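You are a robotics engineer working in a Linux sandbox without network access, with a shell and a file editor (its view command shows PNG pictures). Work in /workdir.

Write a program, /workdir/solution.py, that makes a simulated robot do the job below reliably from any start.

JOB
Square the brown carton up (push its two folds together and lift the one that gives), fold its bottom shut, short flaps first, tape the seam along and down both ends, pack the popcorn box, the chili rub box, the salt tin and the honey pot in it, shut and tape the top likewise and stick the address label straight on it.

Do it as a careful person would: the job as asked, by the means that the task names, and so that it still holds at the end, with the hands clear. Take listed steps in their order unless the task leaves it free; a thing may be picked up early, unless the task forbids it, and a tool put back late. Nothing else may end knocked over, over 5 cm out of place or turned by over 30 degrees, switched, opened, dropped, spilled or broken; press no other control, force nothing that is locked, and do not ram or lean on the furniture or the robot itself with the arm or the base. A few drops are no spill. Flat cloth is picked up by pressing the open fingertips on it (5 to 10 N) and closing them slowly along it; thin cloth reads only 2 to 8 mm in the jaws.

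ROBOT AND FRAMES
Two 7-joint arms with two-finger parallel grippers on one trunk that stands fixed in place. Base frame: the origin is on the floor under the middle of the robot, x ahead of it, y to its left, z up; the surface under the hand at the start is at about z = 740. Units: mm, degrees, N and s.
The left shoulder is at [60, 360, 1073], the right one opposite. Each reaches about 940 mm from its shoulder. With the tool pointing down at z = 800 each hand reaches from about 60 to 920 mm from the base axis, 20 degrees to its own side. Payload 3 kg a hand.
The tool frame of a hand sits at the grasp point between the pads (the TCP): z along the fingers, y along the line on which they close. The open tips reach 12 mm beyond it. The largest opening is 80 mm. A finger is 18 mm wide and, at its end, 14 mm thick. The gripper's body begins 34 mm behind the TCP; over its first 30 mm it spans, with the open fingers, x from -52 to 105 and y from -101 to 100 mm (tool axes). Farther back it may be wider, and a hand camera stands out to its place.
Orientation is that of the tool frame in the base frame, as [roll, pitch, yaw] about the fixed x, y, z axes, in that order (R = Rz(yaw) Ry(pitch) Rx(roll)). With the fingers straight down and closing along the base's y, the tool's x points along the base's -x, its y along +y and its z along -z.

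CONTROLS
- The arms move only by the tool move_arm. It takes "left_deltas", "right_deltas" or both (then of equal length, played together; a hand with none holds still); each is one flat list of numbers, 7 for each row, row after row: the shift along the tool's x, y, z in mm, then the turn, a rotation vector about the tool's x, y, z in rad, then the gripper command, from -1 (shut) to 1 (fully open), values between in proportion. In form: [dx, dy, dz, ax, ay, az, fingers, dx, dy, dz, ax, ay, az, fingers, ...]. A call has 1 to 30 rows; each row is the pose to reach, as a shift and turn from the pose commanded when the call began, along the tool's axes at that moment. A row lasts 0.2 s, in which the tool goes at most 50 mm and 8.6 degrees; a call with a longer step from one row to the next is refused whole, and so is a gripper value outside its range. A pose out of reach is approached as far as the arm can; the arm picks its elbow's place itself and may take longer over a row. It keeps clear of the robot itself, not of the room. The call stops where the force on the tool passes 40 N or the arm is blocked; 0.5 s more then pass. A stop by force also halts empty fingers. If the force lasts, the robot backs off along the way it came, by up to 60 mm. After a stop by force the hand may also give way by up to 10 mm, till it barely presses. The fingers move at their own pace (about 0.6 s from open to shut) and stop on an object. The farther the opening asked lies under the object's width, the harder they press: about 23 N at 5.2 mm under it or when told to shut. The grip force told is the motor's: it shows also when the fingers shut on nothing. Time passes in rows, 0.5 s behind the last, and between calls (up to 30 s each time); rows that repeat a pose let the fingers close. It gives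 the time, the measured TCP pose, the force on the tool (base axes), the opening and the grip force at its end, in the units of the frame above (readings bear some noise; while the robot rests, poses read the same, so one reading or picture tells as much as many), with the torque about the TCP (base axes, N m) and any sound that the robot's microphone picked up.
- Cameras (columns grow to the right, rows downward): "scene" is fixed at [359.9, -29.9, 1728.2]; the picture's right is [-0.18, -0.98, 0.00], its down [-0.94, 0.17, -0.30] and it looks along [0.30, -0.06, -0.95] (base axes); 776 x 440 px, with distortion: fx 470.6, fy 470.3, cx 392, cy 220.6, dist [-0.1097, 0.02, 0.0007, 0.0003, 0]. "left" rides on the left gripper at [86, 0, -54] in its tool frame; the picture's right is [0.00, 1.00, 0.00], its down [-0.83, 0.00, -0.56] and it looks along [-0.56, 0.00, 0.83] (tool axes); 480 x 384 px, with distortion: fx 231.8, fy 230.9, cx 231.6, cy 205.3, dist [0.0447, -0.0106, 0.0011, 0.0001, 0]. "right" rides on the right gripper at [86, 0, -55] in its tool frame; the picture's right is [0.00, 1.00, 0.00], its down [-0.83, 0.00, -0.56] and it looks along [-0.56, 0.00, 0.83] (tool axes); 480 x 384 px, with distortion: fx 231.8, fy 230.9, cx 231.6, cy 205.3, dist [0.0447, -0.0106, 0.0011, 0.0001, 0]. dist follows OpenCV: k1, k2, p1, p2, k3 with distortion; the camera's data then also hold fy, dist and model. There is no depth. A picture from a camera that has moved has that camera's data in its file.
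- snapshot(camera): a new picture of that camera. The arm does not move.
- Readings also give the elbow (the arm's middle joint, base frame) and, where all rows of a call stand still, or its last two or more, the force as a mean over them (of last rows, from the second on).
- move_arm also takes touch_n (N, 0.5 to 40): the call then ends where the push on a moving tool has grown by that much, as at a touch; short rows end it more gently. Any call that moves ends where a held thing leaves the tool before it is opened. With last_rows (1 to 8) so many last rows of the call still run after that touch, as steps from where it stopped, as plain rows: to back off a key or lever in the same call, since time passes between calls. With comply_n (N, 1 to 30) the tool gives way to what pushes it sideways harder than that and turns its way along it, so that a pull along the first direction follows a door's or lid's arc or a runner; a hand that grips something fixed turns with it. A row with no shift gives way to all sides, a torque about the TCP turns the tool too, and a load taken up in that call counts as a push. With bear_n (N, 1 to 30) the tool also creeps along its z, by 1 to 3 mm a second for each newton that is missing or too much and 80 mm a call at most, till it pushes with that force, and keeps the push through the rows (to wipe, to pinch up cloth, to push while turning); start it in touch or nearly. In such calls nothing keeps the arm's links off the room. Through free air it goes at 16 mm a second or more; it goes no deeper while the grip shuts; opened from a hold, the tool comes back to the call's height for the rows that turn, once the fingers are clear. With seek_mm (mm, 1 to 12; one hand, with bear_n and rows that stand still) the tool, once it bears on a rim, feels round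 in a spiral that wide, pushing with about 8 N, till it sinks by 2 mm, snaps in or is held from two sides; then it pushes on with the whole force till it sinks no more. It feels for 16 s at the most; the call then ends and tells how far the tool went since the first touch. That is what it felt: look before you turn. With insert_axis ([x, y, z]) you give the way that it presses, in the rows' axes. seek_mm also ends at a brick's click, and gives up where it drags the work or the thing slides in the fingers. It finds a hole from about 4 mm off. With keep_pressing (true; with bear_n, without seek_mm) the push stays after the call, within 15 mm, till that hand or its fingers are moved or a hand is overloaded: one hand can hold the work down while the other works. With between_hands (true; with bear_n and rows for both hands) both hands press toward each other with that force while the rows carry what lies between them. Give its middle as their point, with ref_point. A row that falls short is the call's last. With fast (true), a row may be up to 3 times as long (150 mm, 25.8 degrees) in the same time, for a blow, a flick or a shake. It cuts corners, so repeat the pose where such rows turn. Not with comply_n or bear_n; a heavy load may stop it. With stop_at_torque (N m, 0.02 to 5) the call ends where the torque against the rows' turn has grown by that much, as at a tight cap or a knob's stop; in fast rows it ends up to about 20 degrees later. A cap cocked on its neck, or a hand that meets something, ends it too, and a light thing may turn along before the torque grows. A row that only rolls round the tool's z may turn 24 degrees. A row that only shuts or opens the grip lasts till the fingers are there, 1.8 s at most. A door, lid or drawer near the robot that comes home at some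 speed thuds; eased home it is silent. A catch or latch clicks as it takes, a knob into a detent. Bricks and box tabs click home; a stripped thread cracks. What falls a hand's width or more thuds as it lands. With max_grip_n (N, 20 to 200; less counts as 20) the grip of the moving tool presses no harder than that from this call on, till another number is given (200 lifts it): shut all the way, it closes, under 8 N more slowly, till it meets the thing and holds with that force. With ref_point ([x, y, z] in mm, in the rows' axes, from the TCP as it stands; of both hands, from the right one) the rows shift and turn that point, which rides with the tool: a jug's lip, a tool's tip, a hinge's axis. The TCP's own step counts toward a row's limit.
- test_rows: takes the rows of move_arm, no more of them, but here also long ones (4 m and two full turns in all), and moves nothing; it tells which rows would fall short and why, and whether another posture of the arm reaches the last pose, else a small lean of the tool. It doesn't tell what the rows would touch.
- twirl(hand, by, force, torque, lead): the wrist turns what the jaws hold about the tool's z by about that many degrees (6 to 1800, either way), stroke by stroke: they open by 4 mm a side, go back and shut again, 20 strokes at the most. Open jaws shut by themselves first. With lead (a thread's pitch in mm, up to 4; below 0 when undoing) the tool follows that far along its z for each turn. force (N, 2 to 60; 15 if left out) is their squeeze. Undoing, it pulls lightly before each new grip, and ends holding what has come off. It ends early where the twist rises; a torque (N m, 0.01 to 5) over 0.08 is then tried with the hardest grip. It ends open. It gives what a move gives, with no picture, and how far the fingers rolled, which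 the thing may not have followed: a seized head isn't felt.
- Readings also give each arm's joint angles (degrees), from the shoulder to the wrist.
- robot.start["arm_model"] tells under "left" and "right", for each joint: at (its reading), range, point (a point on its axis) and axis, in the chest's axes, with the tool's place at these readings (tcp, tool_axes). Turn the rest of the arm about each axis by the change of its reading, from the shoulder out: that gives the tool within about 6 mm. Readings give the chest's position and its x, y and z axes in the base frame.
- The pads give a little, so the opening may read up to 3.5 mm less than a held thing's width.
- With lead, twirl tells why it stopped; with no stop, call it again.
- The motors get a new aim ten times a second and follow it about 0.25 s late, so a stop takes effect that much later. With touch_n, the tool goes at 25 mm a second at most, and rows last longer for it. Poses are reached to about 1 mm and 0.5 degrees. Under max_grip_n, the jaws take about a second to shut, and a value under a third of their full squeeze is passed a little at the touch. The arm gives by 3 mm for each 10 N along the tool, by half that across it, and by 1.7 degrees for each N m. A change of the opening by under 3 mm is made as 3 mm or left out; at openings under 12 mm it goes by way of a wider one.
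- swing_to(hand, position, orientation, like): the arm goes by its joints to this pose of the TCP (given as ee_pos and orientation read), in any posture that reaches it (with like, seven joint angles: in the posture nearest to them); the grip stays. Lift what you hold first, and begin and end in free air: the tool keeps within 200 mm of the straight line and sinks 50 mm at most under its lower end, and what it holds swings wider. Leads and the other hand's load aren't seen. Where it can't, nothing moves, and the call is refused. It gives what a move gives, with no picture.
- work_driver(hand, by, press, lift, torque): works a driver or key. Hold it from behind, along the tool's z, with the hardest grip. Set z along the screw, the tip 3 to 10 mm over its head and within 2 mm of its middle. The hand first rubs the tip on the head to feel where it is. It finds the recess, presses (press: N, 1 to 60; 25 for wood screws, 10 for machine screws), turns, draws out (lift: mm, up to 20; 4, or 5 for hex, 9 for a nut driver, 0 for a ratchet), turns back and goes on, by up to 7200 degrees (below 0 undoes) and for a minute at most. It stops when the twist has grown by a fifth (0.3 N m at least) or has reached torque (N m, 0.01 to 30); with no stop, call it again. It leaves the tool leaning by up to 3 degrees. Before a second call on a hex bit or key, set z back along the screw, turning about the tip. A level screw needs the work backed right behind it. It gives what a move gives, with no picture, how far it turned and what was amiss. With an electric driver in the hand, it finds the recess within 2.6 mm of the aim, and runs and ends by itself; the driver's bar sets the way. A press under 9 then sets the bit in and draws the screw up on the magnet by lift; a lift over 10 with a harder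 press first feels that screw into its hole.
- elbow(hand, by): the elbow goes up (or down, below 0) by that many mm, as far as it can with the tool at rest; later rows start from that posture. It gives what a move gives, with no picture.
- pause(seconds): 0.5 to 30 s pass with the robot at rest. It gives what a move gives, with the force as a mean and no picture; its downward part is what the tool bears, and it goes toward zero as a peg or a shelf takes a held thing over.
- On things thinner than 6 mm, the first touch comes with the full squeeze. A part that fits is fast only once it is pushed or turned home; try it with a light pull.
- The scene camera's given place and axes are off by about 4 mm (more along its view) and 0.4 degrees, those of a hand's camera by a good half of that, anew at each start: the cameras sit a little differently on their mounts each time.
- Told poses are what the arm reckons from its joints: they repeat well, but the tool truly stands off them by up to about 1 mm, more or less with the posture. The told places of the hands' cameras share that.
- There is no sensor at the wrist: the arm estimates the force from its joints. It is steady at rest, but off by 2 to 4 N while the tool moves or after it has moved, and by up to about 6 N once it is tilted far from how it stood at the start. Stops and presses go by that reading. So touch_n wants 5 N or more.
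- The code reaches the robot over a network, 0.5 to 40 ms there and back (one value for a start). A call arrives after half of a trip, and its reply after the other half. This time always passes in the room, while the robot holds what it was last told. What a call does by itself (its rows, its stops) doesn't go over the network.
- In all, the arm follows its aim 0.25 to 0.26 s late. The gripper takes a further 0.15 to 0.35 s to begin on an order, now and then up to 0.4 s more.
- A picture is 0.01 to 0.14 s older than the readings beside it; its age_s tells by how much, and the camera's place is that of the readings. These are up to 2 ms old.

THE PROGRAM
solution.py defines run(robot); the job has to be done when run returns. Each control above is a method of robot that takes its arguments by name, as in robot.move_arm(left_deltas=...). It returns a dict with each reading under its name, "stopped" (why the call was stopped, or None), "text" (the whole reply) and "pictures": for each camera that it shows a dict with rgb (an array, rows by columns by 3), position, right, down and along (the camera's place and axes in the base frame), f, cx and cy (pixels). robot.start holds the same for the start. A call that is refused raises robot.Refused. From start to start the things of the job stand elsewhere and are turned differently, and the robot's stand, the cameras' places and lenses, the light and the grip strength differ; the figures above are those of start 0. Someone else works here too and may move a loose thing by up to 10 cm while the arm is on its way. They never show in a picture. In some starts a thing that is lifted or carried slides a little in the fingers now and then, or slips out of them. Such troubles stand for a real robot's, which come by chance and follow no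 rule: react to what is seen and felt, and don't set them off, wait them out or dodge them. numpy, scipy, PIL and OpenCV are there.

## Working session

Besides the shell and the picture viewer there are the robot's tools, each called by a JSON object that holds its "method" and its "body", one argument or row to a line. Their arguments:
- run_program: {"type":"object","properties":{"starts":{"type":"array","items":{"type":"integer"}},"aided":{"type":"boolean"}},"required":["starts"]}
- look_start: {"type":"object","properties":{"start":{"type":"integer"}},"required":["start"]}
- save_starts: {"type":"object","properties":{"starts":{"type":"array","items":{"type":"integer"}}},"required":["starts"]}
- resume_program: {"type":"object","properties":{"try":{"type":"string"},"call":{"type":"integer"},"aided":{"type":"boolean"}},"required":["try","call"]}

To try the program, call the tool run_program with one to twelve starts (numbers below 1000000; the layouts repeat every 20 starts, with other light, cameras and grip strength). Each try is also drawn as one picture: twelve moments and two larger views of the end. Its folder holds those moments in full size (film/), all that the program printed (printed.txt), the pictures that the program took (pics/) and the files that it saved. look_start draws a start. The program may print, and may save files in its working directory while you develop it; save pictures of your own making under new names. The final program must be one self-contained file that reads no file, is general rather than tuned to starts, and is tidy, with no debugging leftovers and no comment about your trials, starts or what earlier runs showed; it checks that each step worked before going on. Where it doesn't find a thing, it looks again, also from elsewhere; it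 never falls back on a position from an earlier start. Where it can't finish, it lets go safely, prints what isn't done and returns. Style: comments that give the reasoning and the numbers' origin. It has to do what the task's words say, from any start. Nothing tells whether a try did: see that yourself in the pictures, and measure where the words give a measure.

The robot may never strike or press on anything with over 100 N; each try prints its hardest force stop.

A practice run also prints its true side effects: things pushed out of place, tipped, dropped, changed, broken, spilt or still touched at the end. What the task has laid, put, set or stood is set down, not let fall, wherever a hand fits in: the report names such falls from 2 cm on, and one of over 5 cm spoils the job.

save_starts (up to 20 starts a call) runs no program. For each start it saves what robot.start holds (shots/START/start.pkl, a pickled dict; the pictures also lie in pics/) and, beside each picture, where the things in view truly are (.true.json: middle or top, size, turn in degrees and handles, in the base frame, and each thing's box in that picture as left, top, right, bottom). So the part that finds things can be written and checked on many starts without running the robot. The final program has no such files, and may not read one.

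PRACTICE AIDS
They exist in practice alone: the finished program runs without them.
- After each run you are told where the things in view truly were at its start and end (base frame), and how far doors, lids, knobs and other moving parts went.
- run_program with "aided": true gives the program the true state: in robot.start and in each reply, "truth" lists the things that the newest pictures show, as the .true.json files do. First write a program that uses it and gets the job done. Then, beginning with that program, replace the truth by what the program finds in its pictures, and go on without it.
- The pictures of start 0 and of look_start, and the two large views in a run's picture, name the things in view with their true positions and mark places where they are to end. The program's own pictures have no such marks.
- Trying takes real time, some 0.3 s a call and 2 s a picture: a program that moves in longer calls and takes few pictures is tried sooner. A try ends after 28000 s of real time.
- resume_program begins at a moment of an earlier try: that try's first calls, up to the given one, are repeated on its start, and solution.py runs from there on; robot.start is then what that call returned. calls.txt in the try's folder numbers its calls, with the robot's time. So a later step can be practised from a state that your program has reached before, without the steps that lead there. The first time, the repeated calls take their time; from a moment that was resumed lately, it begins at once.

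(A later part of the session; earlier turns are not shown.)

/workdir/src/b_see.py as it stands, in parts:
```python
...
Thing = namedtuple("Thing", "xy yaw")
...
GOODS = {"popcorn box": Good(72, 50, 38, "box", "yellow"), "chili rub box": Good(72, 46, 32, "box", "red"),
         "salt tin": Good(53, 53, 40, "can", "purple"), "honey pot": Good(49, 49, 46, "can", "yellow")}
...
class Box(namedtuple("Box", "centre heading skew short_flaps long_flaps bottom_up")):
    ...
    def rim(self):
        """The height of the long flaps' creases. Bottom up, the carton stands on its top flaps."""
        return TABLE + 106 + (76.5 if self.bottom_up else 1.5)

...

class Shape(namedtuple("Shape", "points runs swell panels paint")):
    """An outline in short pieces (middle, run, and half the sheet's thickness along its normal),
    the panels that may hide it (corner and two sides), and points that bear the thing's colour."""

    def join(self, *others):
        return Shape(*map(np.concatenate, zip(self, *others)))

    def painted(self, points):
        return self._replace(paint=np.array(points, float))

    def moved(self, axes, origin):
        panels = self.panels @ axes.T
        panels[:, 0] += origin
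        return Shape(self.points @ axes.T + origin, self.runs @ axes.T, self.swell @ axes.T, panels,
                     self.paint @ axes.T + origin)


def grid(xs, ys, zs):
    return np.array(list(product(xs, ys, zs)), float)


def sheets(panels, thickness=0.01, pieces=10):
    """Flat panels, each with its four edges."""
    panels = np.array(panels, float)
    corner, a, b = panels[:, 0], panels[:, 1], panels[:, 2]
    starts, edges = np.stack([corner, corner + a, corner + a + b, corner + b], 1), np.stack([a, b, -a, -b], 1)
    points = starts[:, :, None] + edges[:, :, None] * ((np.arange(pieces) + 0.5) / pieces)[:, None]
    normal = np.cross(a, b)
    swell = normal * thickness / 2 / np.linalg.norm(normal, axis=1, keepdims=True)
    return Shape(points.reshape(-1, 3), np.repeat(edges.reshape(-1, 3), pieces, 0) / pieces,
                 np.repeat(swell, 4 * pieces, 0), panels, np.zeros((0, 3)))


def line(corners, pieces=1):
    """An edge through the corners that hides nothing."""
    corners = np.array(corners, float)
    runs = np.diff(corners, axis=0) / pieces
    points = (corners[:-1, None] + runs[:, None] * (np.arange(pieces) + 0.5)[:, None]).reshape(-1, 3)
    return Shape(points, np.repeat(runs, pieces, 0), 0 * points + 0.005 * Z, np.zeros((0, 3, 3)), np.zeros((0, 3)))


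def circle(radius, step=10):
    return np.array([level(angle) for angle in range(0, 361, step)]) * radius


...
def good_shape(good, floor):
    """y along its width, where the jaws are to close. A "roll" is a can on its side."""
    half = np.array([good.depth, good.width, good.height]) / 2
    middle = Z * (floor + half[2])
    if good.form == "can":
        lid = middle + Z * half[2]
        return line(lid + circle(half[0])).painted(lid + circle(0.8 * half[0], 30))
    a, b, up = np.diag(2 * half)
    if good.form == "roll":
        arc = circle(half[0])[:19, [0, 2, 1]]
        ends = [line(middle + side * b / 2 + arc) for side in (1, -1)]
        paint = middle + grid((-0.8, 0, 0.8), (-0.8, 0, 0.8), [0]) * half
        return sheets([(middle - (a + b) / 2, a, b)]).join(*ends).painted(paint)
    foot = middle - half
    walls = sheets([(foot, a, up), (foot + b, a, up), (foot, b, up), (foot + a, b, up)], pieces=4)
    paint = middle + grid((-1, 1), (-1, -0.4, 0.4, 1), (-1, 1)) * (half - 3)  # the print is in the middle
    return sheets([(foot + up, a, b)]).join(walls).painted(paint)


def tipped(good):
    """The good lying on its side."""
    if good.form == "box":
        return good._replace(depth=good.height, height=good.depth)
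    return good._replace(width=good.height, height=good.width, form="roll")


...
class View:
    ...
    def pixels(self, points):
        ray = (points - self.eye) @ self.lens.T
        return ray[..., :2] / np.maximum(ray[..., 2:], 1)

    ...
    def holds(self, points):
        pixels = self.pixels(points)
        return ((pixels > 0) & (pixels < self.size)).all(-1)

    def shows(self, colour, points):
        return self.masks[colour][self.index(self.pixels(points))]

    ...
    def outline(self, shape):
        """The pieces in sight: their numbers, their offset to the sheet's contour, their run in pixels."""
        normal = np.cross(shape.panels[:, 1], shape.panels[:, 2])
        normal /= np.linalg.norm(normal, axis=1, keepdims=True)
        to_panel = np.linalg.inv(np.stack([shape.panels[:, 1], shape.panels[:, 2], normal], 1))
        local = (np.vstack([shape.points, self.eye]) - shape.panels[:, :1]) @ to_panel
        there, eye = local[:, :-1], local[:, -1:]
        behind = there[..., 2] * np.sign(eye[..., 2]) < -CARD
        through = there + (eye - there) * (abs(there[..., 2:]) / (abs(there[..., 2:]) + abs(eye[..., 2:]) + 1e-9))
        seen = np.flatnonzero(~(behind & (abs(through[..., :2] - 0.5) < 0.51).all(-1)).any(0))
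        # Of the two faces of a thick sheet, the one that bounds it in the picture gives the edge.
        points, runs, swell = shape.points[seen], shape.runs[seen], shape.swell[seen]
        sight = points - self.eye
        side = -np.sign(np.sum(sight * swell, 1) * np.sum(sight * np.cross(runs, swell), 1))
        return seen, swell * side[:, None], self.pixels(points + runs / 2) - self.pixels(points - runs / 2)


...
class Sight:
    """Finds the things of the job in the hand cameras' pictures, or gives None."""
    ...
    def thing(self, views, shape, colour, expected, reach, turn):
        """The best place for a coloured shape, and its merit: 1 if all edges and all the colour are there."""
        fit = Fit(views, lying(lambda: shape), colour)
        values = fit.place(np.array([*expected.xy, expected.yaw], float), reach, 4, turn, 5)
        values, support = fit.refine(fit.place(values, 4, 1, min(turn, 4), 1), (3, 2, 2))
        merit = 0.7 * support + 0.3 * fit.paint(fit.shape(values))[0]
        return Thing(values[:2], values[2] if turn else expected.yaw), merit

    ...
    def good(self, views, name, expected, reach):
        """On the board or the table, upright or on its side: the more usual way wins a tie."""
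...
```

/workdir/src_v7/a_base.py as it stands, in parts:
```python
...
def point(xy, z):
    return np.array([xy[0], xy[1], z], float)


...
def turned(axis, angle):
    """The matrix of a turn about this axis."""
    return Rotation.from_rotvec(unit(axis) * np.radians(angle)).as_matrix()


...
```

```bash
cd /workdir && cat dev.py | head -120; cat t_g213.py
```

```text
"""dev harness: truth eyes, logging, data capture"""
import numpy as np, pickle, cv2, traceback, time, os, sys
import kin
C='brown carton'
def hd(a): return np.array([np.cos(np.radians(a)),np.sin(np.radians(a)),0.])
def wrap(a,p=360): return (a+p/2)%p-p/2
def ring(T):
    for k in('left wall','right wall'):
        if f'{C} {k}' in T: return T[f'{C} {k}']['now']
    return 180-T[f'{C} back wall']['now']
def t_sleeve(T):
    th=ring(T)
    if C in T: yaw=T[C]['yaw']; A=np.array(T[C]['centre'])-110*hd(yaw)
    else:
        w=T[f'{C} back wall']; yaw=np.degrees(np.arctan2(-w['axis'][1],-w['axis'][0]))-90; A=np.array(w['centre'])-(110+150*np.cos(np.radians(th)))*hd(yaw)
    return A[:2],yaw,th
def t_box(T,h0):
    f=T[C]; yaw=f['yaw']; th=ring(T); c=np.array(f['centre'],float)
    w=[T[k] for k in(f'{C} left wall',f'{C} right wall',f'{C} back wall') if k in T][0]
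    s=np.sign(np.cross(hd(yaw),np.array(w['centre'])-c)[2]); cen=c+75*hd(yaw+s*th)+1.75*hd(yaw+s*90)
    up=f['centre'][2]>830; h=h0+wrap(yaw-h0,180); same=abs(wrap(yaw-h))<90; e='bottom' if up else 'top'
    g=lambda k: T.get(f'{C} {k} {e} flap',{}).get('now',np.nan)
    sh=(g('right'),g('left')) if same else (g('left'),g('right'))
    lo=(g('back'),g('front')) if (s>0)==same else (g('front'),g('back'))
    return cen[:2],h,s*(th-90),sh,lo,up
def t_gun(T):
    g=T['red tape gun']; y=g['yaw']; return (np.array(g['centre'])-39*hd(y)-18*hd(y+90))[:2],y
def t_fallen(T):
    from scipy.spatial.transform import Rotation
    g=T['red tape gun']; v=np.array(g['centre'])-g['handles'][0]; P,Rr=np.meshgrid(np.arange(-85,86.),np.arange(-180,180.)); A=np.column_stack([0*P.ravel()+g['yaw'],P.ravel(),Rr.ravel()])
    M=Rotation.from_euler('ZYX',A,degrees=True).as_matrix(); e=np.linalg.norm(M@[93,18,0]-v,axis=1)**2+(np.degrees(np.arccos(np.clip(M[:,2,2],-1,1)))-g.get('tilt',0))**2
    if 'foot_top_z' in g: e=e+0.1*(abs(M[:,2])@g['size']-np.ptp(g['foot_top_z']))**2
    k=e.argmin(); return np.array(g['centre'])-M[k]@[39,18,0],A[k]
def t_thing(T,name):
    g=T[name]; return np.array(g['centre'][:2],float),wrap(g['yaw']+90,180)
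def fmt(x):
    if isinstance(x,(tuple,list,np.ndarray)): return '('+','.join(fmt(v) for v in x)+')'
    if isinstance(x,(bool,np.bool_,str)) or x is None: return str(x)
    return f'{x:.1f}'.rstrip('0').rstrip('.')
def flat(t): return np.concatenate([np.ravel(x).astype(float) for x in t])
LOG=[]; TRUTH=os.path.exists('/workdir/use_truth')
def log(*a):
    with open('log.txt','a') as f: print(*a,file=f)
def patch(G):
    Sight,Arms,Job=G['Sight'],G['Arms'],G['Job']; S={'n':0,'T':{},'calls':0}
    truth_mode=G.get('USE_TRUTH',False)
    def picture(self,camera):
        r=self.robot.snapshot(camera=camera); S['calls']+=1; p=dict(r['pictures'][camera]); p['truth']={t['name']:t for t in r.get('truth') or []}; p['camera']=camera
        p['q']={h:S['job'].arms.joints(h) for h in('left','right')}; p['tool']={h:S['job'].arms.pose(h) for h in('left','right')}
        return p
    def save(kind,pics,**kw):
        P=[]
        for p in pics:
            p=dict(p); p['png']=cv2.imencode('.png',p.pop('rgb')[...,::-1])[1]; P.append({k:v for k,v in p.items() if k in('png','truth','camera','q','tool','position','right','down','along','f','fy','cx','cy','dist')})
        pickle.dump(dict(kind=kind,pics=P,**kw),open(f"d{S['n']:03d}_{kind}.pkl",'wb')); S['n']+=1
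    globals()['SAVE']=save
    def merged(self,pics,need):
        T={}
        for p in pics: T.update(p['truth'])
        if need not in T and S['aided']:
            T={**{t['name']:t for t in self.robot.snapshot(camera='scene').get('truth') or []},**T}; S['calls']+=1
        return T
    def wrapf(kind,tf,make,need):
        real=getattr(Sight,kind,None)
        def f(self,views,*args):
            pics=[v.pic for v in views]
            T=merged(self,pics,need(args)) if truth_mode else {k:v for p in pics for k,v in p['truth'].items()}
            try: t=make(*tf(T,args))
            except (KeyError,IndexError): t=None
            if t is not None and kind=='box':
                e=args[0]; fill=lambda a,b: tuple(y if np.isnan(x) else x for x,y in zip(a,b)); t=t._replace(short_flaps=fill(t.short_flaps,e.short_flaps),long_flaps=fill(t.long_flaps,e.long_flaps))
            save(kind,pics,args=[tuple(a[:2] if kind=='good' else a) if isinstance(a,tuple) else a for a in args],true=None if t is None else tuple(t),T=T)
            if truth_mode: out=t
            else: S['sup']=[]; S['merit']=[]; out=real(self,views,*args)
            log(f"[{S['calls']}] d{S['n']-1} {kind}",args[0] if kind=='good' else '',fmt(out[:3]+(out.good.height,) if out and kind=='good' else out),'' if truth_mode else f'ERR {fmt(flat(out[:2] if kind=="good" else out)[:8]-flat(t)[:8]) if out and t else fmt(t)} s{[round(float(x),2) for x in S["merit"] or S["sup"]]}')
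            if kind in('box','sleeve'): log('      q',fmt(S['job'].arms.joints('left').round()),fmt(S['job'].arms.joints('right').round()),'aimerr',[fmt(S['job'].arms.aim[h][0]-S['job'].arms.pose(h)[0]) for h in('left','right')])
            return out
        setattr(Sight,kind,f)
    Sight.picture=picture
    S['sup']=[]; S['merit']=[]; refine=G['Fit'].refine; thing=Sight.thing
    def refine2(*a): r=refine(*a); S['sup'].append(r[1]); return r
    def thing2(*a): r=thing(*a); S['merit'].append(r[1]); return r
    G['Fit'].refine=refine2; Sight.thing=thing2
    vinit=G['View'].__init__
    def vinit2(self,p): vinit(self,p); self.pic=p
    G['View'].__init__=vinit2
    view=Sight.view
    def view2(self,h):
        had=h in self.mount_error; v=view(self,h)
        if not had and h in self.mount_error: log('   mount',h,fmt(self.mount_error[h])); save('cal',[v.pic])
        return v
    Sight.view=view2
    let_go=Job.let_go
    def let_go2(self):
        log('LET GO',repr(sys.exc_info()[1])[:400])
        if G.get('ABORT'): raise SystemError('abort')
        let_go(self)
    Job.let_go=let_go2
    wrapf('sleeve',lambda T,a:t_sleeve(T),G['Sleeve'],lambda a:C)
    wrapf('box',lambda T,a:t_box(T,a[0].heading),G['Box'],lambda a:C)
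    wrapf('gun',lambda T,a:t_gun(T),G['Thing'],lambda a:'red tape gun')
    wrapf('good',lambda T,a:t_thing(T,a[0]),G['Thing'],lambda a:a[0])
    wrapf('label',lambda T,a:t_thing(T,'address label'),G['Thing'],lambda a:'address label')
    fg=Sight.fallen_gun
    def fg2(self,views,*args):
        pics=[v.pic for v in views]; T={k:v for p in pics for k,v in p['truth'].items()}
        if G.get('FALLEN_TRUTH'): T=merged(self,pics,'red tape gun')
        t=t_fallen(T) if 'red tape gun' in T else None; save('fallen',pics,T=T,args=args,mount=self.mount_error); S['sup']=[]
        out=t if G.get('FALLEN_TRUTH') else fg(self,views,*args)
        log(f"[{S['calls']}] d{S['n']-1} fallen",fmt(out),'TRUE',fmt(t),[round(float(x),2) for x in S['sup']]); return out
    Sight.fallen_gun=fg2
    st=Sight.still_there
    def st2(self,views,e):
        name=sys._getframe(1).f_locals['name']; p=views[0].pic; r=st(self,views,e); save('good',[p],args=[name,tuple(e[:2])],true=t_thing(p['truth'],name) if name in p['truth'] else None,T=p['truth'],last=True)
        if not r: log(f"   d{S['n']-1} still",r)
        return r
    sag=Sight.gun_sag
    def sag2(self): r=sag(self); log('   sag',r); return r
    Sight.gun_sag=sag2
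    shows_tape=G['View'].shows_tape
import json,numpy as np,sys
from PIL import Image
import solution as S
def pic(f):
    j=json.load(open(f[:-4]+'.json')); j['rgb']=np.array(Image.open(f).convert('RGB')); return j
s=S.Sight(None,None)
for n in(308,321,338,354,357,359,377,394,411):
    v=S.View(pic(f'runs/088_start213/pics/{n}_left.png')); name='honey pot'; print(n,v.eye.round())
    for good,floor in((S.GOODS[name],S.BOARD),(S.GOODS[name],S.TABLE),(S.tipped(S.GOODS[name]),S.BOARD),(S.tipped(S.GOODS[name]),S.TABLE)):
        t,m=s.thing([v],S.good_shape(good,floor),good.colour,S.Thing(np.array([755.,60]),0.),200,0 if good.form=='can' else 90); print('   ',good.form,floor,t.xy.round(),round(t.yaw),round(m,2),end='')
    print()
```

```bash
cd /workdir && cat > t_veto.py <<'E'
import pickle,sys,cv2,numpy as np
import importlib.util
src=open('src/a_base.py').read()+open('src/b_see.py').read()+open('src/c_job.py').read()
class S: pass
G={}; exec(src,G)
for k,v in G.items(): setattr(S,k,v)
def load(f):
    d=pickle.load(open(f,'rb')); vs=[]
    for p in d['pics']:
        p['rgb']=cv2.imdecode(p['png'],1)[...,::-1]; v=G['View'](p); v.pic=p; vs.append(v)
    return d,vs
if __name__=='__main__':
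    s=G['Sight'](None,None); ims=[]
    for f in sys.argv[1:]:
        r,n=f.split(':'); d,vs=load(f'runs/{r}/d{int(n):03d}_good.pkl'); name=d['args'][0]; print(f,name,d['true'],d['args'][1:], d['T'].get(name,{}).get('centre'), d['T'].get(name,{}).get('tilt'))
        im=np.ascontiguousarray(vs[-1].pic['rgb'][...,::-1])
        e=G['Thing'](np.array(d['args'][1][0]),d['args'][1][1]); reach=d['args'][2] if len(d['args'])>2 else 60
        g=G['GOODS'][name]
        for good,floor in((g,752),(g,740),(G['tipped'](g),752),(G['tipped'](g),740)):
            t,m=s.thing(vs,G['good_shape'](good,floor),good.colour,e,reach,0 if good.form=='can' else 90); top=G['point'](t.xy,floor+good.height); v=vs[-1]
            print('   ',good.form,floor,t.xy.round(),round(t.yaw),round(m,2),'holds',v.holds(top+G['circle'](25)).mean().round(2),'round',v.shows(good.colour,top+G['circle'](50)).mean().round(2))
        ims.append(im)
    while len(ims)%3: ims.append(0*ims[0])
    cv2.imwrite('v1.png',np.vstack([np.hstack(ims[k:k+3]) for k in range(0,len(ims),3)]))
E
export OMP_NUM_THREADS=1; python t_veto.py 089_start138:53 089_start141:62 089_start139:46 089_start138:32 089_start138:33 089_start135:50
```

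```text
089_start138:53 honey pot (array([897., 157.]), 25.0) [(array([755.,  60.]), 0.0), 200] [897.0, 157.0, 764.0] 89
    can 752 [883. 137.] 0 0.89 holds 0.51 round 0.08
    can 740 [887. 143.] 0 0.93 holds 0.51 round 0.14
    roll 752 [707. 132.] -9 0.68 holds 1.0 round 0.11
    roll 740 [897. 151.] 20 0.69 holds 0.41 round 0.11
089_start141:62 honey pot (array([901., 225.]), -82.0) [(array([755.,  60.]), 0.0), 200] [901.0, 225.0, 763.0] 180
    can 752 [883. 186.] 0 0.91 holds 0.51 round 0.43
    can 740 [887. 193.] 0 0.84 holds 0.51 round 0.43
    roll 752 [906. 194.] -15 0.62 holds 0.08 round 0.62
    roll 740 [913. 201.] -12 0.64 holds 0.0 round 0.62
089_start139:46 chili rub box (array([765., 126.]), -6.0) [(array([765.57235047, 128.46655055]), np.float64(-5.689481552186729))] [765.0, 126.0, 768.0] 0
    box 752 [727. 133.] -6 0.8 holds 0.3 round 0.57
    box 740 [704. 130.] 38 0.64 holds 0.14 round 0.54
    box 752 [707. 129.] 72 0.77 holds 0.0 round 0.49
    box 740 [705. 145.] 67 0.94 holds 0.0 round 0.59
089_start138:32 salt tin (array([829.,  33.]), 23.0) [(array([755.,  60.]), 0.0), 200] [829.0, 33.0, 778.0] 89
    can 752 [832.  32.] 0 0.84 holds 1.0 round 0.0
    can 740 [835.  33.] 0 0.76 holds 1.0 round 0.0
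    roll 752 [837.  27.] 17 0.76 holds 1.0 round 0.0
    roll 740 [841.  27.] 20 0.83 holds 1.0 round 0.0
089_start138:33 salt tin (array([829.,  33.]), 23.0) [(array([829.25549061,  32.47526199]), 0.0), 24] [829.0, 33.0, 778.0] 89
    can 752 [831.  29.] 0 0.68 holds 1.0 round 0.0
    can 740 [825.  26.] 0 0.68 holds 1.0 round 0.0
    roll 752 [829.  32.] -67 0.67 holds 1.0 round 0.0
    roll 740 [835.  34.] -61 0.64 holds 1.0 round 0.0
089_start135:50 honey pot (array([837.,  75.]), -75.0) [(array([755.,  60.]), 0.0), 200] [837.0, 75.0, 776.0] 89
    can 752 [713. 107.] 0 0.69 holds 1.0 round 0.24
    can 740 [709. 111.] 0 0.71 holds 1.0 round 0.24
    roll 752 [706. 108.] -9 0.61 holds 1.0 round 0.3
    roll 740 [702. 112.] -9 0.62 holds 1.0 round 0.32
```

View /workdir/v1.png

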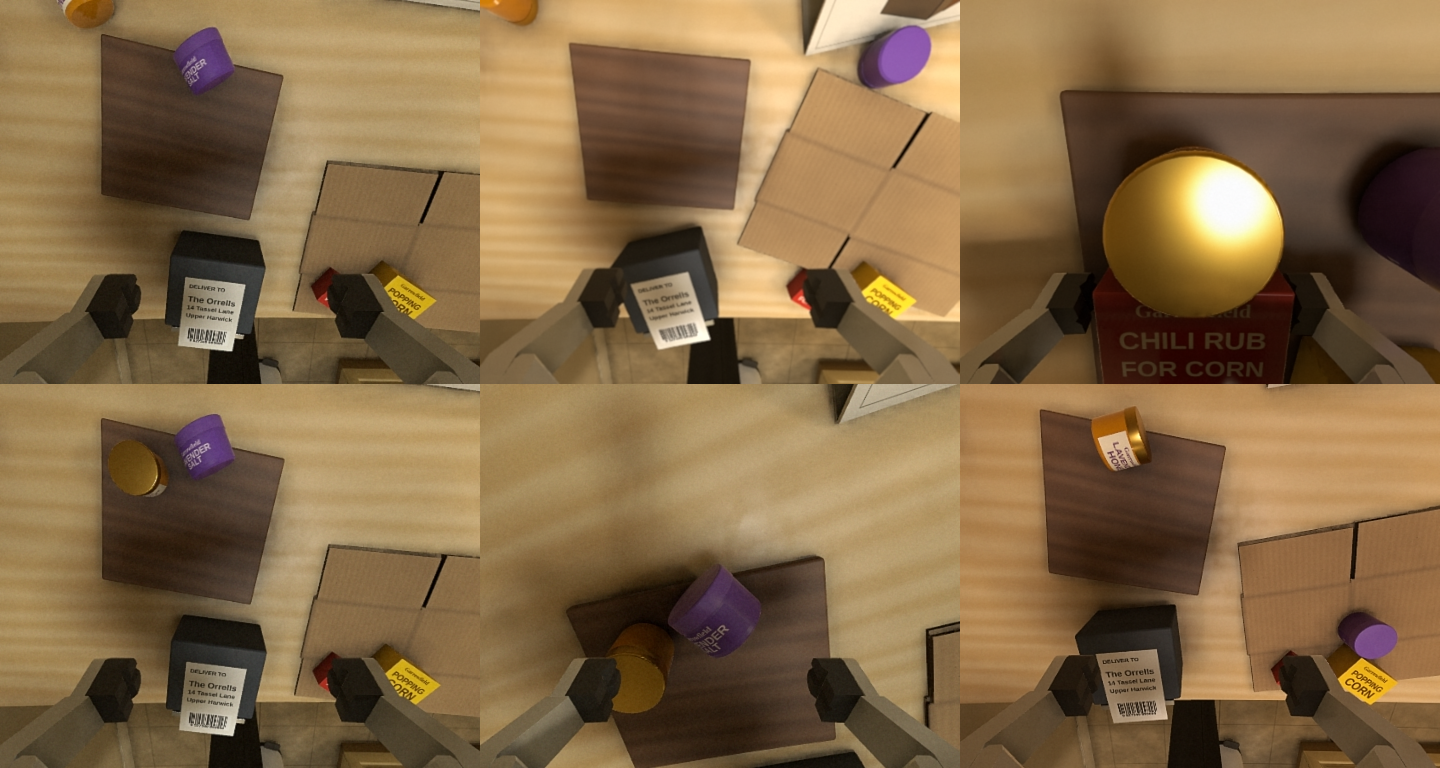

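```bash
cd /workdir && cat > t_coll.py <<'E'
import pickle,glob,numpy as np,collections
out=[]; n=0; up=[]
for f in sorted(glob.glob('runs/*/d*_good.pkl')):
    try: d=pickle.load(open(f,'rb'))
    except Exception as e: continue
    n+=1
    for name in('salt tin','honey pot','popcorn box','chili rub box'):
        t=d['pics'][-1]['truth'].get(name)
        if t and t.get('tilt',0)>30: out.append((f,name,d['args'][0],bool(d.get('last')),len(d['pics']),t['centre'],t['yaw'],t['tilt']))
print(n,len(out)); pickle.dump(out,open('lying.pkl','wb'))
c=collections.OrderedDict()
for o in out: c.setdefault((o[0].split('/')[1],o[1],tuple(np.round(np.array(o[5])/15)),o[7]//20),[]).append(o)
for k,v in c.items(): print(k[0],k[1],v[0][5],v[0][6],v[0][7],len(v),sum(o[2]==o[1] for o in v))
E
python t_coll.py; python - <<'E'
import pickle
d=pickle.load(open('/workdir/runs/089_start138/d033_good.pkl','rb')); print(d['T']['salt tin'],d['T']['honey pot'])
E
```

```text
1549 402
063_start47 chili rub box [713.0, 134.0, 768.0] -93.0 180 6 0
065_start41 honey pot [722.0, -125.0, 763.0] 98.0 180 6 6
071_start48 popcorn box [748.0, -68.0, 759.0] -1.0 180 5 5
085_start109 chili rub box [730.0, 125.0, 775.0] -101.0 90 3 3
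085_start109 chili rub box [706.0, 35.0, 775.0] -104.0 90 3 3
085_start109 chili rub box [601.0, -240.0, 769.0] -126.0 90 6 0
089_start130 salt tin [738.0, 12.0, 778.0] -128.0 89 9 9
089_start130 salt tin [739.0, 2.0, 778.0] -130.0 89 3 3
089_start130 salt tin [801.0, 21.0, 778.0] 156.0 89 3 3
089_start130 salt tin [600.0, -236.0, 779.0] 145.0 89 23 0
089_start130 honey pot [806.0, 213.0, 764.0] -160.0 89 5 5
089_start131 honey pot [798.0, 83.0, 776.0] -164.0 89 3 3
089_start131 honey pot [790.0, 86.0, 775.0] 75.0 180 3 3
089_start131 honey pot [790.0, 107.0, 775.0] 79.0 180 3 3
089_start132 chili rub box [727.0, 150.0, 775.0] -94.0 90 3 3
089_start132 chili rub box [527.0, -168.0, 773.0] -125.0 92 40 0
089_start132 honey pot [834.0, 101.0, 784.0] -101.0 43 2 2
089_start132 honey pot [916.0, 129.0, 764.0] -99.0 89 9 9
089_start133 chili rub box [513.0, -152.0, 763.0] -153.0 90 57 0
089_start133 honey pot [905.0, 112.0, 763.0] -93.0 180 17 17
089_start134 chili rub box [702.0, 146.0, 775.0] -88.0 90 9 9
089_start134 chili rub box [528.0, -170.0, 773.0] -125.0 91 37 0
089_start134 salt tin [835.0, -82.0, 766.0] 165.0 89 25 10
089_start135 salt tin [858.0, 19.0, 769.0] -100.0 31 3 3
089_start135 honey pot [837.0, 75.0, 776.0] -165.0 89 15 15
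089_start138 salt tin [829.0, 33.0, 778.0] -67.0 89 30 10
089_start138 honey pot [897.0, 157.0, 764.0] -65.0 89 14 14
089_start139 honey pot [933.0, 97.0, 763.0] -100.0 180 10 10
089_start141 salt tin [839.0, -192.0, 762.0] 160.0 176 31 12
089_start141 honey pot [901.0, 225.0, 763.0] 8.0 180 16 16
089_start141 salt tin [840.0, -194.0, 760.0] 162.0 180 3 0
{'name': 'salt tin', 'centre': [829.0, 33.0, 778.0], 'size': [53.0, 53.0, 40.0], 'yaw': -67.0, 'tilt': 89, 'foot_top_z': [741.0, 816.0]} {'name': 'honey pot', 'centre': [809.0, 104.0, 775.0], 'size': [49.0, 49.0, 46.0], 'yaw': -101.0, 'tilt': 0, 'foot_top_z': [752.0, 798.0]}
```

```bash
cd /workdir && cat > t_roll.py <<'E'
from t_veto import *
L=pickle.load(open('lying.pkl','rb'))
sel={}
for o in L:
    if o[1] in('salt tin','honey pot') and o[1]==o[2] and 80<o[7]<100 and not o[3]: sel.setdefault((o[0].split('/')[1],o[1],tuple(np.round(np.array(o[5])/15)),o[4]),o)
ims=[]
for k,o in sel.items():
    d,vs=load(o[0]); v=vs[-1]; c=v.pixels(np.array(o[5])); print(o[0],o[1],o[4],o[5],o[6],c.round())
    p=v.pic; cam=np.array([[p["f"],0,p["cx"]],[0,p["fy"],p["cy"]],[0,0,1]]); im=cv2.undistort(np.ascontiguousarray(p['rgb'][...,::-1]),cam,np.array(p['dist']))
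    m=np.repeat(v.masks[S.GOODS[o[1]].colour][...,None],3,2).astype(np.uint8)*255; e=np.repeat(np.clip(v.edges.max(0)*800,0,255)[...,None],3,2).astype(np.uint8)
    r=int(50*232/np.linalg.norm(v.eye-o[5])); M=np.array([[70/r,0,70-c[0]*70/r],[0,70/r,70-c[1]*70/r]])
    ims.append(np.vstack([cv2.warpAffine(x,M,(140,140)) for x in(im,m,e)]))
while len(ims)%9: ims.append(0*ims[0])
cv2.imwrite('v1.png',np.vstack([np.hstack(ims[k:k+9]) for k in range(0,len(ims),9)]))
E
export OMP_NUM_THREADS=1; python t_roll.py
```

```text
runs/089_start130/d037_good.pkl salt tin 1 [738.0, 12.0, 778.0] -128.0 [225. 155.]
runs/089_start130/d038_good.pkl salt tin 2 [738.0, 12.0, 778.0] -128.0 [233. 230.]
runs/089_start130/d046_good.pkl salt tin 1 [739.0, 2.0, 778.0] -130.0 [235. 154.]
runs/089_start130/d047_good.pkl salt tin 2 [739.0, 2.0, 778.0] -130.0 [234. 191.]
runs/089_start130/d049_good.pkl salt tin 1 [801.0, 21.0, 778.0] 156.0 [218.  99.]
runs/089_start130/d050_good.pkl salt tin 2 [801.0, 21.0, 778.0] 156.0 [230. 218.]
runs/089_start130/d058_good.pkl honey pot 1 [806.0, 213.0, 764.0] -160.0 [56. 96.]
runs/089_start130/d059_good.pkl honey pot 2 [806.0, 213.0, 764.0] -160.0 [217. 202.]
runs/089_start131/d043_good.pkl honey pot 1 [798.0, 83.0, 776.0] -164.0 [161. 104.]
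runs/089_start131/d044_good.pkl honey pot 2 [798.0, 83.0, 776.0] -164.0 [230. 218.]
runs/089_start132/d054_good.pkl honey pot 1 [916.0, 129.0, 764.0] -99.0 [112. -19.]
runs/089_start132/d056_good.pkl honey pot 2 [916.0, 129.0, 764.0] -99.0 [-352.  271.]
runs/089_start134/d035_good.pkl salt tin 1 [835.0, -82.0, 766.0] 165.0 [307.  66.]
runs/089_start134/d036_good.pkl salt tin 2 [835.0, -82.0, 766.0] 165.0 [234. 254.]
runs/089_start135/d038_good.pkl honey pot 1 [837.0, 75.0, 776.0] -165.0 [168.  62.]
runs/089_start135/d040_good.pkl honey pot 2 [837.0, 75.0, 776.0] -165.0 [-266.  252.]
runs/089_start138/d026_good.pkl salt tin 1 [829.0, 33.0, 778.0] -67.0 [206.  73.]
runs/089_start138/d027_good.pkl salt tin 2 [829.0, 33.0, 778.0] -67.0 [230. 227.]
runs/089_start138/d042_good.pkl honey pot 1 [897.0, 157.0, 764.0] -65.0 [89.  3.]
runs/089_start138/d043_good.pkl honey pot 2 [897.0, 157.0, 764.0] -65.0 [ 30. -63.]
```

View /workdir/v1.png

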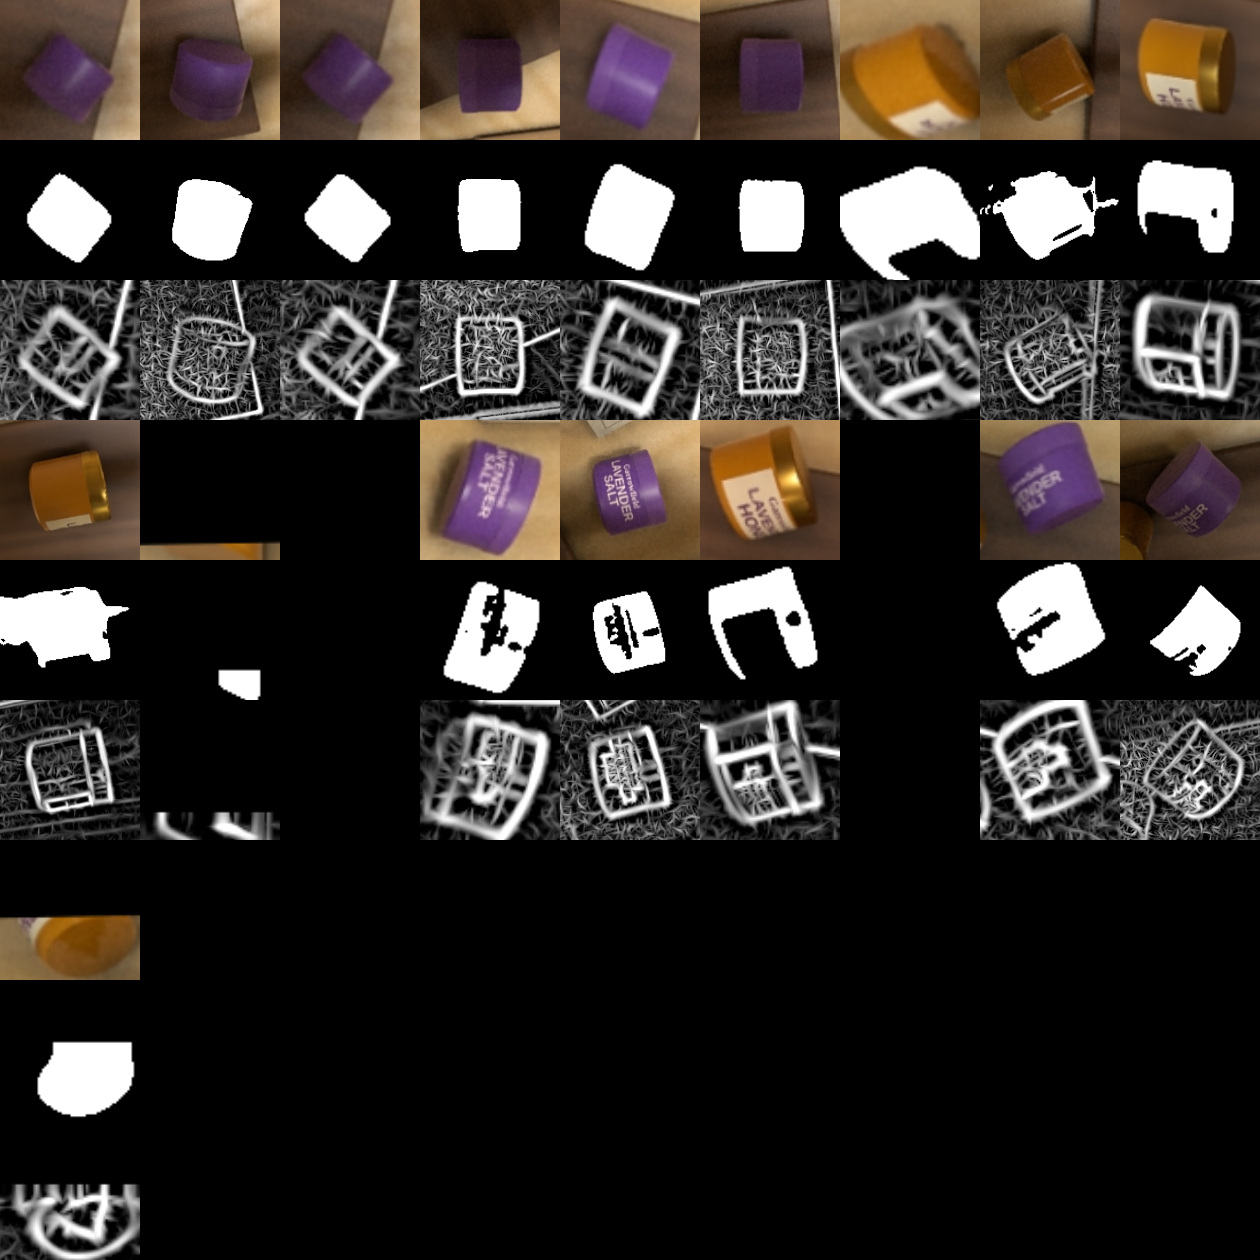

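```bash
cd /workdir && cp -r src src_v8pre && python - <<'E'
import re
p='src/b_see.py'; s=open(p).read()
s=s.replace('''class Shape(namedtuple("Shape", "points runs swell panels paint")):
    """An outline in short pieces (middle, run, and half the sheet's thickness along its normal),
    the panels that may hide it (corner and two sides), and points that bear the thing's colour."""
''','''class Shape(namedtuple("Shape", "points runs swell girth panels paint")):
    """An outline in short pieces (middle, run, half the sheet's thickness along its normal, and the
    radius if it is the axis of something round), the panels that may hide it (corner and two sides),
    and points that bear the thing's colour."""
''')
s=s.replace('''self.swell @ axes.T, panels,
                     self.paint''','''self.swell @ axes.T, self.girth, panels,
                     self.paint''')
s=s.replace('''np.repeat(swell, 4 * pieces, 0), panels, np.zeros((0, 3)))''','''np.repeat(swell, 4 * pieces, 0), np.zeros((4 * pieces * len(panels), 1)), panels, np.zeros((0, 3)))''')
s=s.replace('''def line(corners, pieces=1):''','''def line(corners, pieces=1, girth=0):''')
s=s.replace('''    return Shape(points, np.repeat(runs, pieces, 0), 0 * points + 0.005 * Z, np.zeros((0, 3, 3)), np.zeros((0, 3)))''','''    return Shape(points, np.repeat(runs, pieces, 0), 0 * points + 0.005 * Z, np.full((len(points), 1), girth),
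                 np.zeros((0, 3, 3)), np.zeros((0, 3)))''')
s=s.replace('''        arc = circle(half[0])[:19, [0, 2, 1]]
        ends = [line(middle + side * b / 2 + arc) for side in (1, -1)]
        paint = middle + grid((-0.8, 0, 0.8), (-0.8, 0, 0.8), [0]) * half
        return sheets([(middle - (a + b) / 2, a, b)]).join(*ends).painted(paint)
''','''        rim = circle(half[0], 15)[:, [0, 2, 1]]
        ends = [line(middle + side * b / 2 + rim) for side in (1, -1)]
        inside = sheets([(middle - b / 2 - spoke, 2 * spoke, b) for spoke in rim[:12:3]], pieces=0)
        paint = [middle + spoke * 0.85 + b * k for spoke in rim[1:12:5] for k in (-0.42, 0.42)]  # beside its label
        return line([middle - b / 2, middle + b / 2, middle - b / 2], 8, half[0]).join(*ends, inside).painted(paint)
''')
s=s.replace('''their offset to the sheet's contour, their run in pixels."""''','''their offset to the contour, their run in pixels."""''')
s=s.replace('''        return seen, swell * side[:, None], self.pixels(points + runs / 2) - self.pixels(points - runs / 2)''','''        aside = np.cross(runs, sight)
        offset = swell * side[:, None] + shape.girth[seen] * aside / np.linalg.norm(aside, axis=1, keepdims=True)
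        return seen, offset, self.pixels(points + runs / 2) - self.pixels(points - runs / 2)''')
open(p,'w').write(s)
E
cat > t_roll2.py <<'E'
from t_veto import *
from multiprocessing import Pool
L=pickle.load(open('lying.pkl','rb'))
sel={}
for o in L:
    if o[1] in('salt tin','honey pot') and o[1]==o[2] and o[7]>80 and not o[3]: sel.setdefault((o[0].split('/')[1],o[1],tuple(np.round(np.array(o[5])/15)),o[4]),o)
def one(o):
    d,vs=load(o[0]); name=o[1]; s=S.Sight(None,None); e=S.Thing(np.array(d['args'][1][0]),d['args'][1][1]); reach=d['args'][2]
    if not vs[-1].holds(np.array(o[5])): return None
    g=S.GOODS[name]; r=f"{o[0][5:22]} {name[:4]} n{o[4]} z{o[5][2]:.0f} t{o[7]}"
    for good,floor in((g,752),(g,740),(S.tipped(g),752),(S.tipped(g),740)):
        t,m=s.thing(vs,S.good_shape(good,floor),good.colour,e,reach,0 if good.form=='can' else 90)
        r+=f" | {m:.2f} {np.linalg.norm(t.xy-o[5][:2]):4.0f}"+(f" {(t.yaw-o[6]+90)%180-90:4.0f}" if good.form!='can' else '')
    b=s.good(vs,name,e,reach); return r+f"  -> {b and (b.good.form,b.floor)}"
with Pool(8) as P:
    for r in P.map(one,list(sel.values())):
        if r: print(r)
E
nproc; export OMP_NUM_THREADS=1; time python t_roll2.py
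```

```text
2
065_start41/d035_ hone n1 z763 t180 | 0.98    4 | 1.00    2 | 0.66  101  -51 | 0.70  108  -50  -> ('can', 752.0)
065_start41/d038_ hone n2 z763 t180 | 0.55    6 | 0.90    1 | 0.70   19   45 | 0.65   19   45  -> ('can', 740.0)
089_start130/d037 salt n1 z778 t89 | 0.84    4 | 0.86    7 | 1.00    4   -1 | 0.99    6   -2  -> ('roll', 752.0)
089_start130/d038 salt n2 z778 t89 | 0.80    6 | 0.80    3 | 0.88    4   -0 | 0.75    9    2  -> ('roll', 752.0)
089_start130/d046 salt n1 z778 t89 | 0.78    3 | 0.84    7 | 1.00    5   -0 | 1.00    6   -0  -> ('roll', 752.0)
089_start130/d047 salt n2 z778 t89 | 0.74    4 | 0.73    4 | 0.87    4   -1 | 0.61    8  -81  -> ('roll', 752.0)
089_start130/d049 salt n1 z778 t89 | 0.80    6 | 0.84    6 | 0.99    6    1 | 0.99    5    2  -> ('roll', 752.0)
089_start130/d050 salt n2 z778 t89 | 0.61    3 | 0.73    6 | 0.96    4    2 | 0.95    7    1  -> ('roll', 752.0)
089_start130/d058 hone n1 z764 t89 | 0.72   17 | 0.82   12 | 0.82   16   -5 | 0.94    8   -4  -> ('roll', 740.0)
089_start130/d059 hone n2 z764 t89 | 0.54    6 | 0.71   12 | 0.59   12    7 | 0.85    6   -5  -> ('roll', 740.0)
089_start131/d043 hone n1 z776 t89 | 0.85    1 | 0.79    4 | 0.89    1  -24 | 0.89    3  -23  -> ('can', 752.0)
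089_start131/d044 hone n2 z776 t89 | 0.61   16 | 0.64    3 | 0.91    1  -25 | 0.79    2  -24  -> ('roll', 752.0)
089_start131/d049 hone n1 z775 t180 | 0.94    1 | 1.00    5 | 0.71    4  -58 | 0.79    7  -66  -> ('can', 740.0)
089_start131/d050 hone n2 z775 t180 | 0.94    2 | 0.74    5 | 0.75    2  -19 | 0.69    5  -33  -> ('can', 752.0)
089_start134/d035 salt n1 z766 t89 | 0.77   13 | 0.73    8 | 0.66   11   -1 | 0.79    6    0  -> ('can', 752.0)
089_start134/d036 salt n2 z766 t89 | 0.59   14 | 0.53    2 | 0.56   10   -6 | 0.69    6   -0  -> None
089_start135/d038 hone n1 z776 t89 | 0.61  131 | 0.67  135 | 0.87    2   -3 | 0.84    7   -2  -> ('roll', 752.0)
089_start138/d026 salt n1 z778 t89 | 0.82    3 | 0.76    6 | 0.73    8   88 | 0.91   11   88  -> ('roll', 740.0)
089_start138/d027 salt n2 z778 t89 | 0.66    4 | 0.68    9 | 0.82    2    0 | 0.66    4    4  -> ('roll', 752.0)
089_start138/d042 hone n1 z764 t89 | 0.89   23 | 0.89   16 | 0.63  190  -59 | 0.64  192  -61  -> None
089_start141/d031 salt n1 z762 t176 | 0.37   56 | 0.30   48 | 0.30   57   41 | 0.29   56  -60  -> None
real	0m10.078s
user	0m18.218s
sys	0m0.918s
```

```bash
cd /workdir && cat > t_roll3.py <<'E'
from t_veto import *
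ims=[]
for f,fl in(('134/d035',740),('134/d036',740),('138/d027',752),('130/d038',752),('130/d059',740),('135/d038',752)):
    d,vs=load(f'runs/089_start{f}_good.pkl'); name=d['args'][0]; s=S.Sight(None,None); e=S.Thing(np.array(d['args'][1][0]),d['args'][1][1]); reach=d['args'][2]
    good=S.tipped(S.GOODS[name]); sh=S.good_shape(good,fl); t,m=s.thing(vs,sh,good.colour,e,reach,90); sh=sh.moved(S.turned(S.Z,t.yaw),S.point(t.xy,0))
    print(f,m,[v.shows(good.colour,sh.paint).mean() for v in vs])
    for v in (vs[0],vs[-1]):
        p=v.pic; cam=np.array([[p["f"],0,p["cx"]],[0,p["fy"],p["cy"]],[0,0,1]]); im=cv2.undistort(np.ascontiguousarray(p['rgb'][...,::-1]),cam,np.array(p['dist']))
        C=S.point(t.xy,fl+25); c=v.pixels(C); r=50*232/np.linalg.norm(v.eye-C); k=110/r; M=np.array([[k,0,110-c[0]*k],[0,k,110-c[1]*k]]); im=cv2.warpAffine(im,M,(220,220))
        seen,sw,_=v.outline(sh)
        for q in v.pixels(sh.points[seen]+sw): cv2.circle(im,tuple(np.rint((q-c)*k+110).astype(int)),1,(0,255,0),-1)
        for q in v.pixels(sh.paint): cv2.circle(im,tuple(np.rint((q-c)*k+110).astype(int)),2,(255,255,0),-1)
        ims.append(im)
cv2.imwrite('v1.png',np.vstack([np.hstack(ims[k::2]) for k in (0,1)]))
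E
export OMP_NUM_THREADS=1; python t_roll3.py
```

```text
134/d035 0.7885288707216014 [np.float64(0.8333333333333334)]
134/d036 0.6899700154519974 [np.float64(1.0), np.float64(0.6666666666666666)]
138/d027 0.8245009623920734 [np.float64(1.0), np.float64(0.6666666666666666)]
130/d038 0.8829991362417184 [np.float64(1.0), np.float64(1.0)]
130/d059 0.852207111032032 [np.float64(1.0), np.float64(1.0)]
135/d038 0.8682586333837827 [np.float64(0.6666666666666666)]
```

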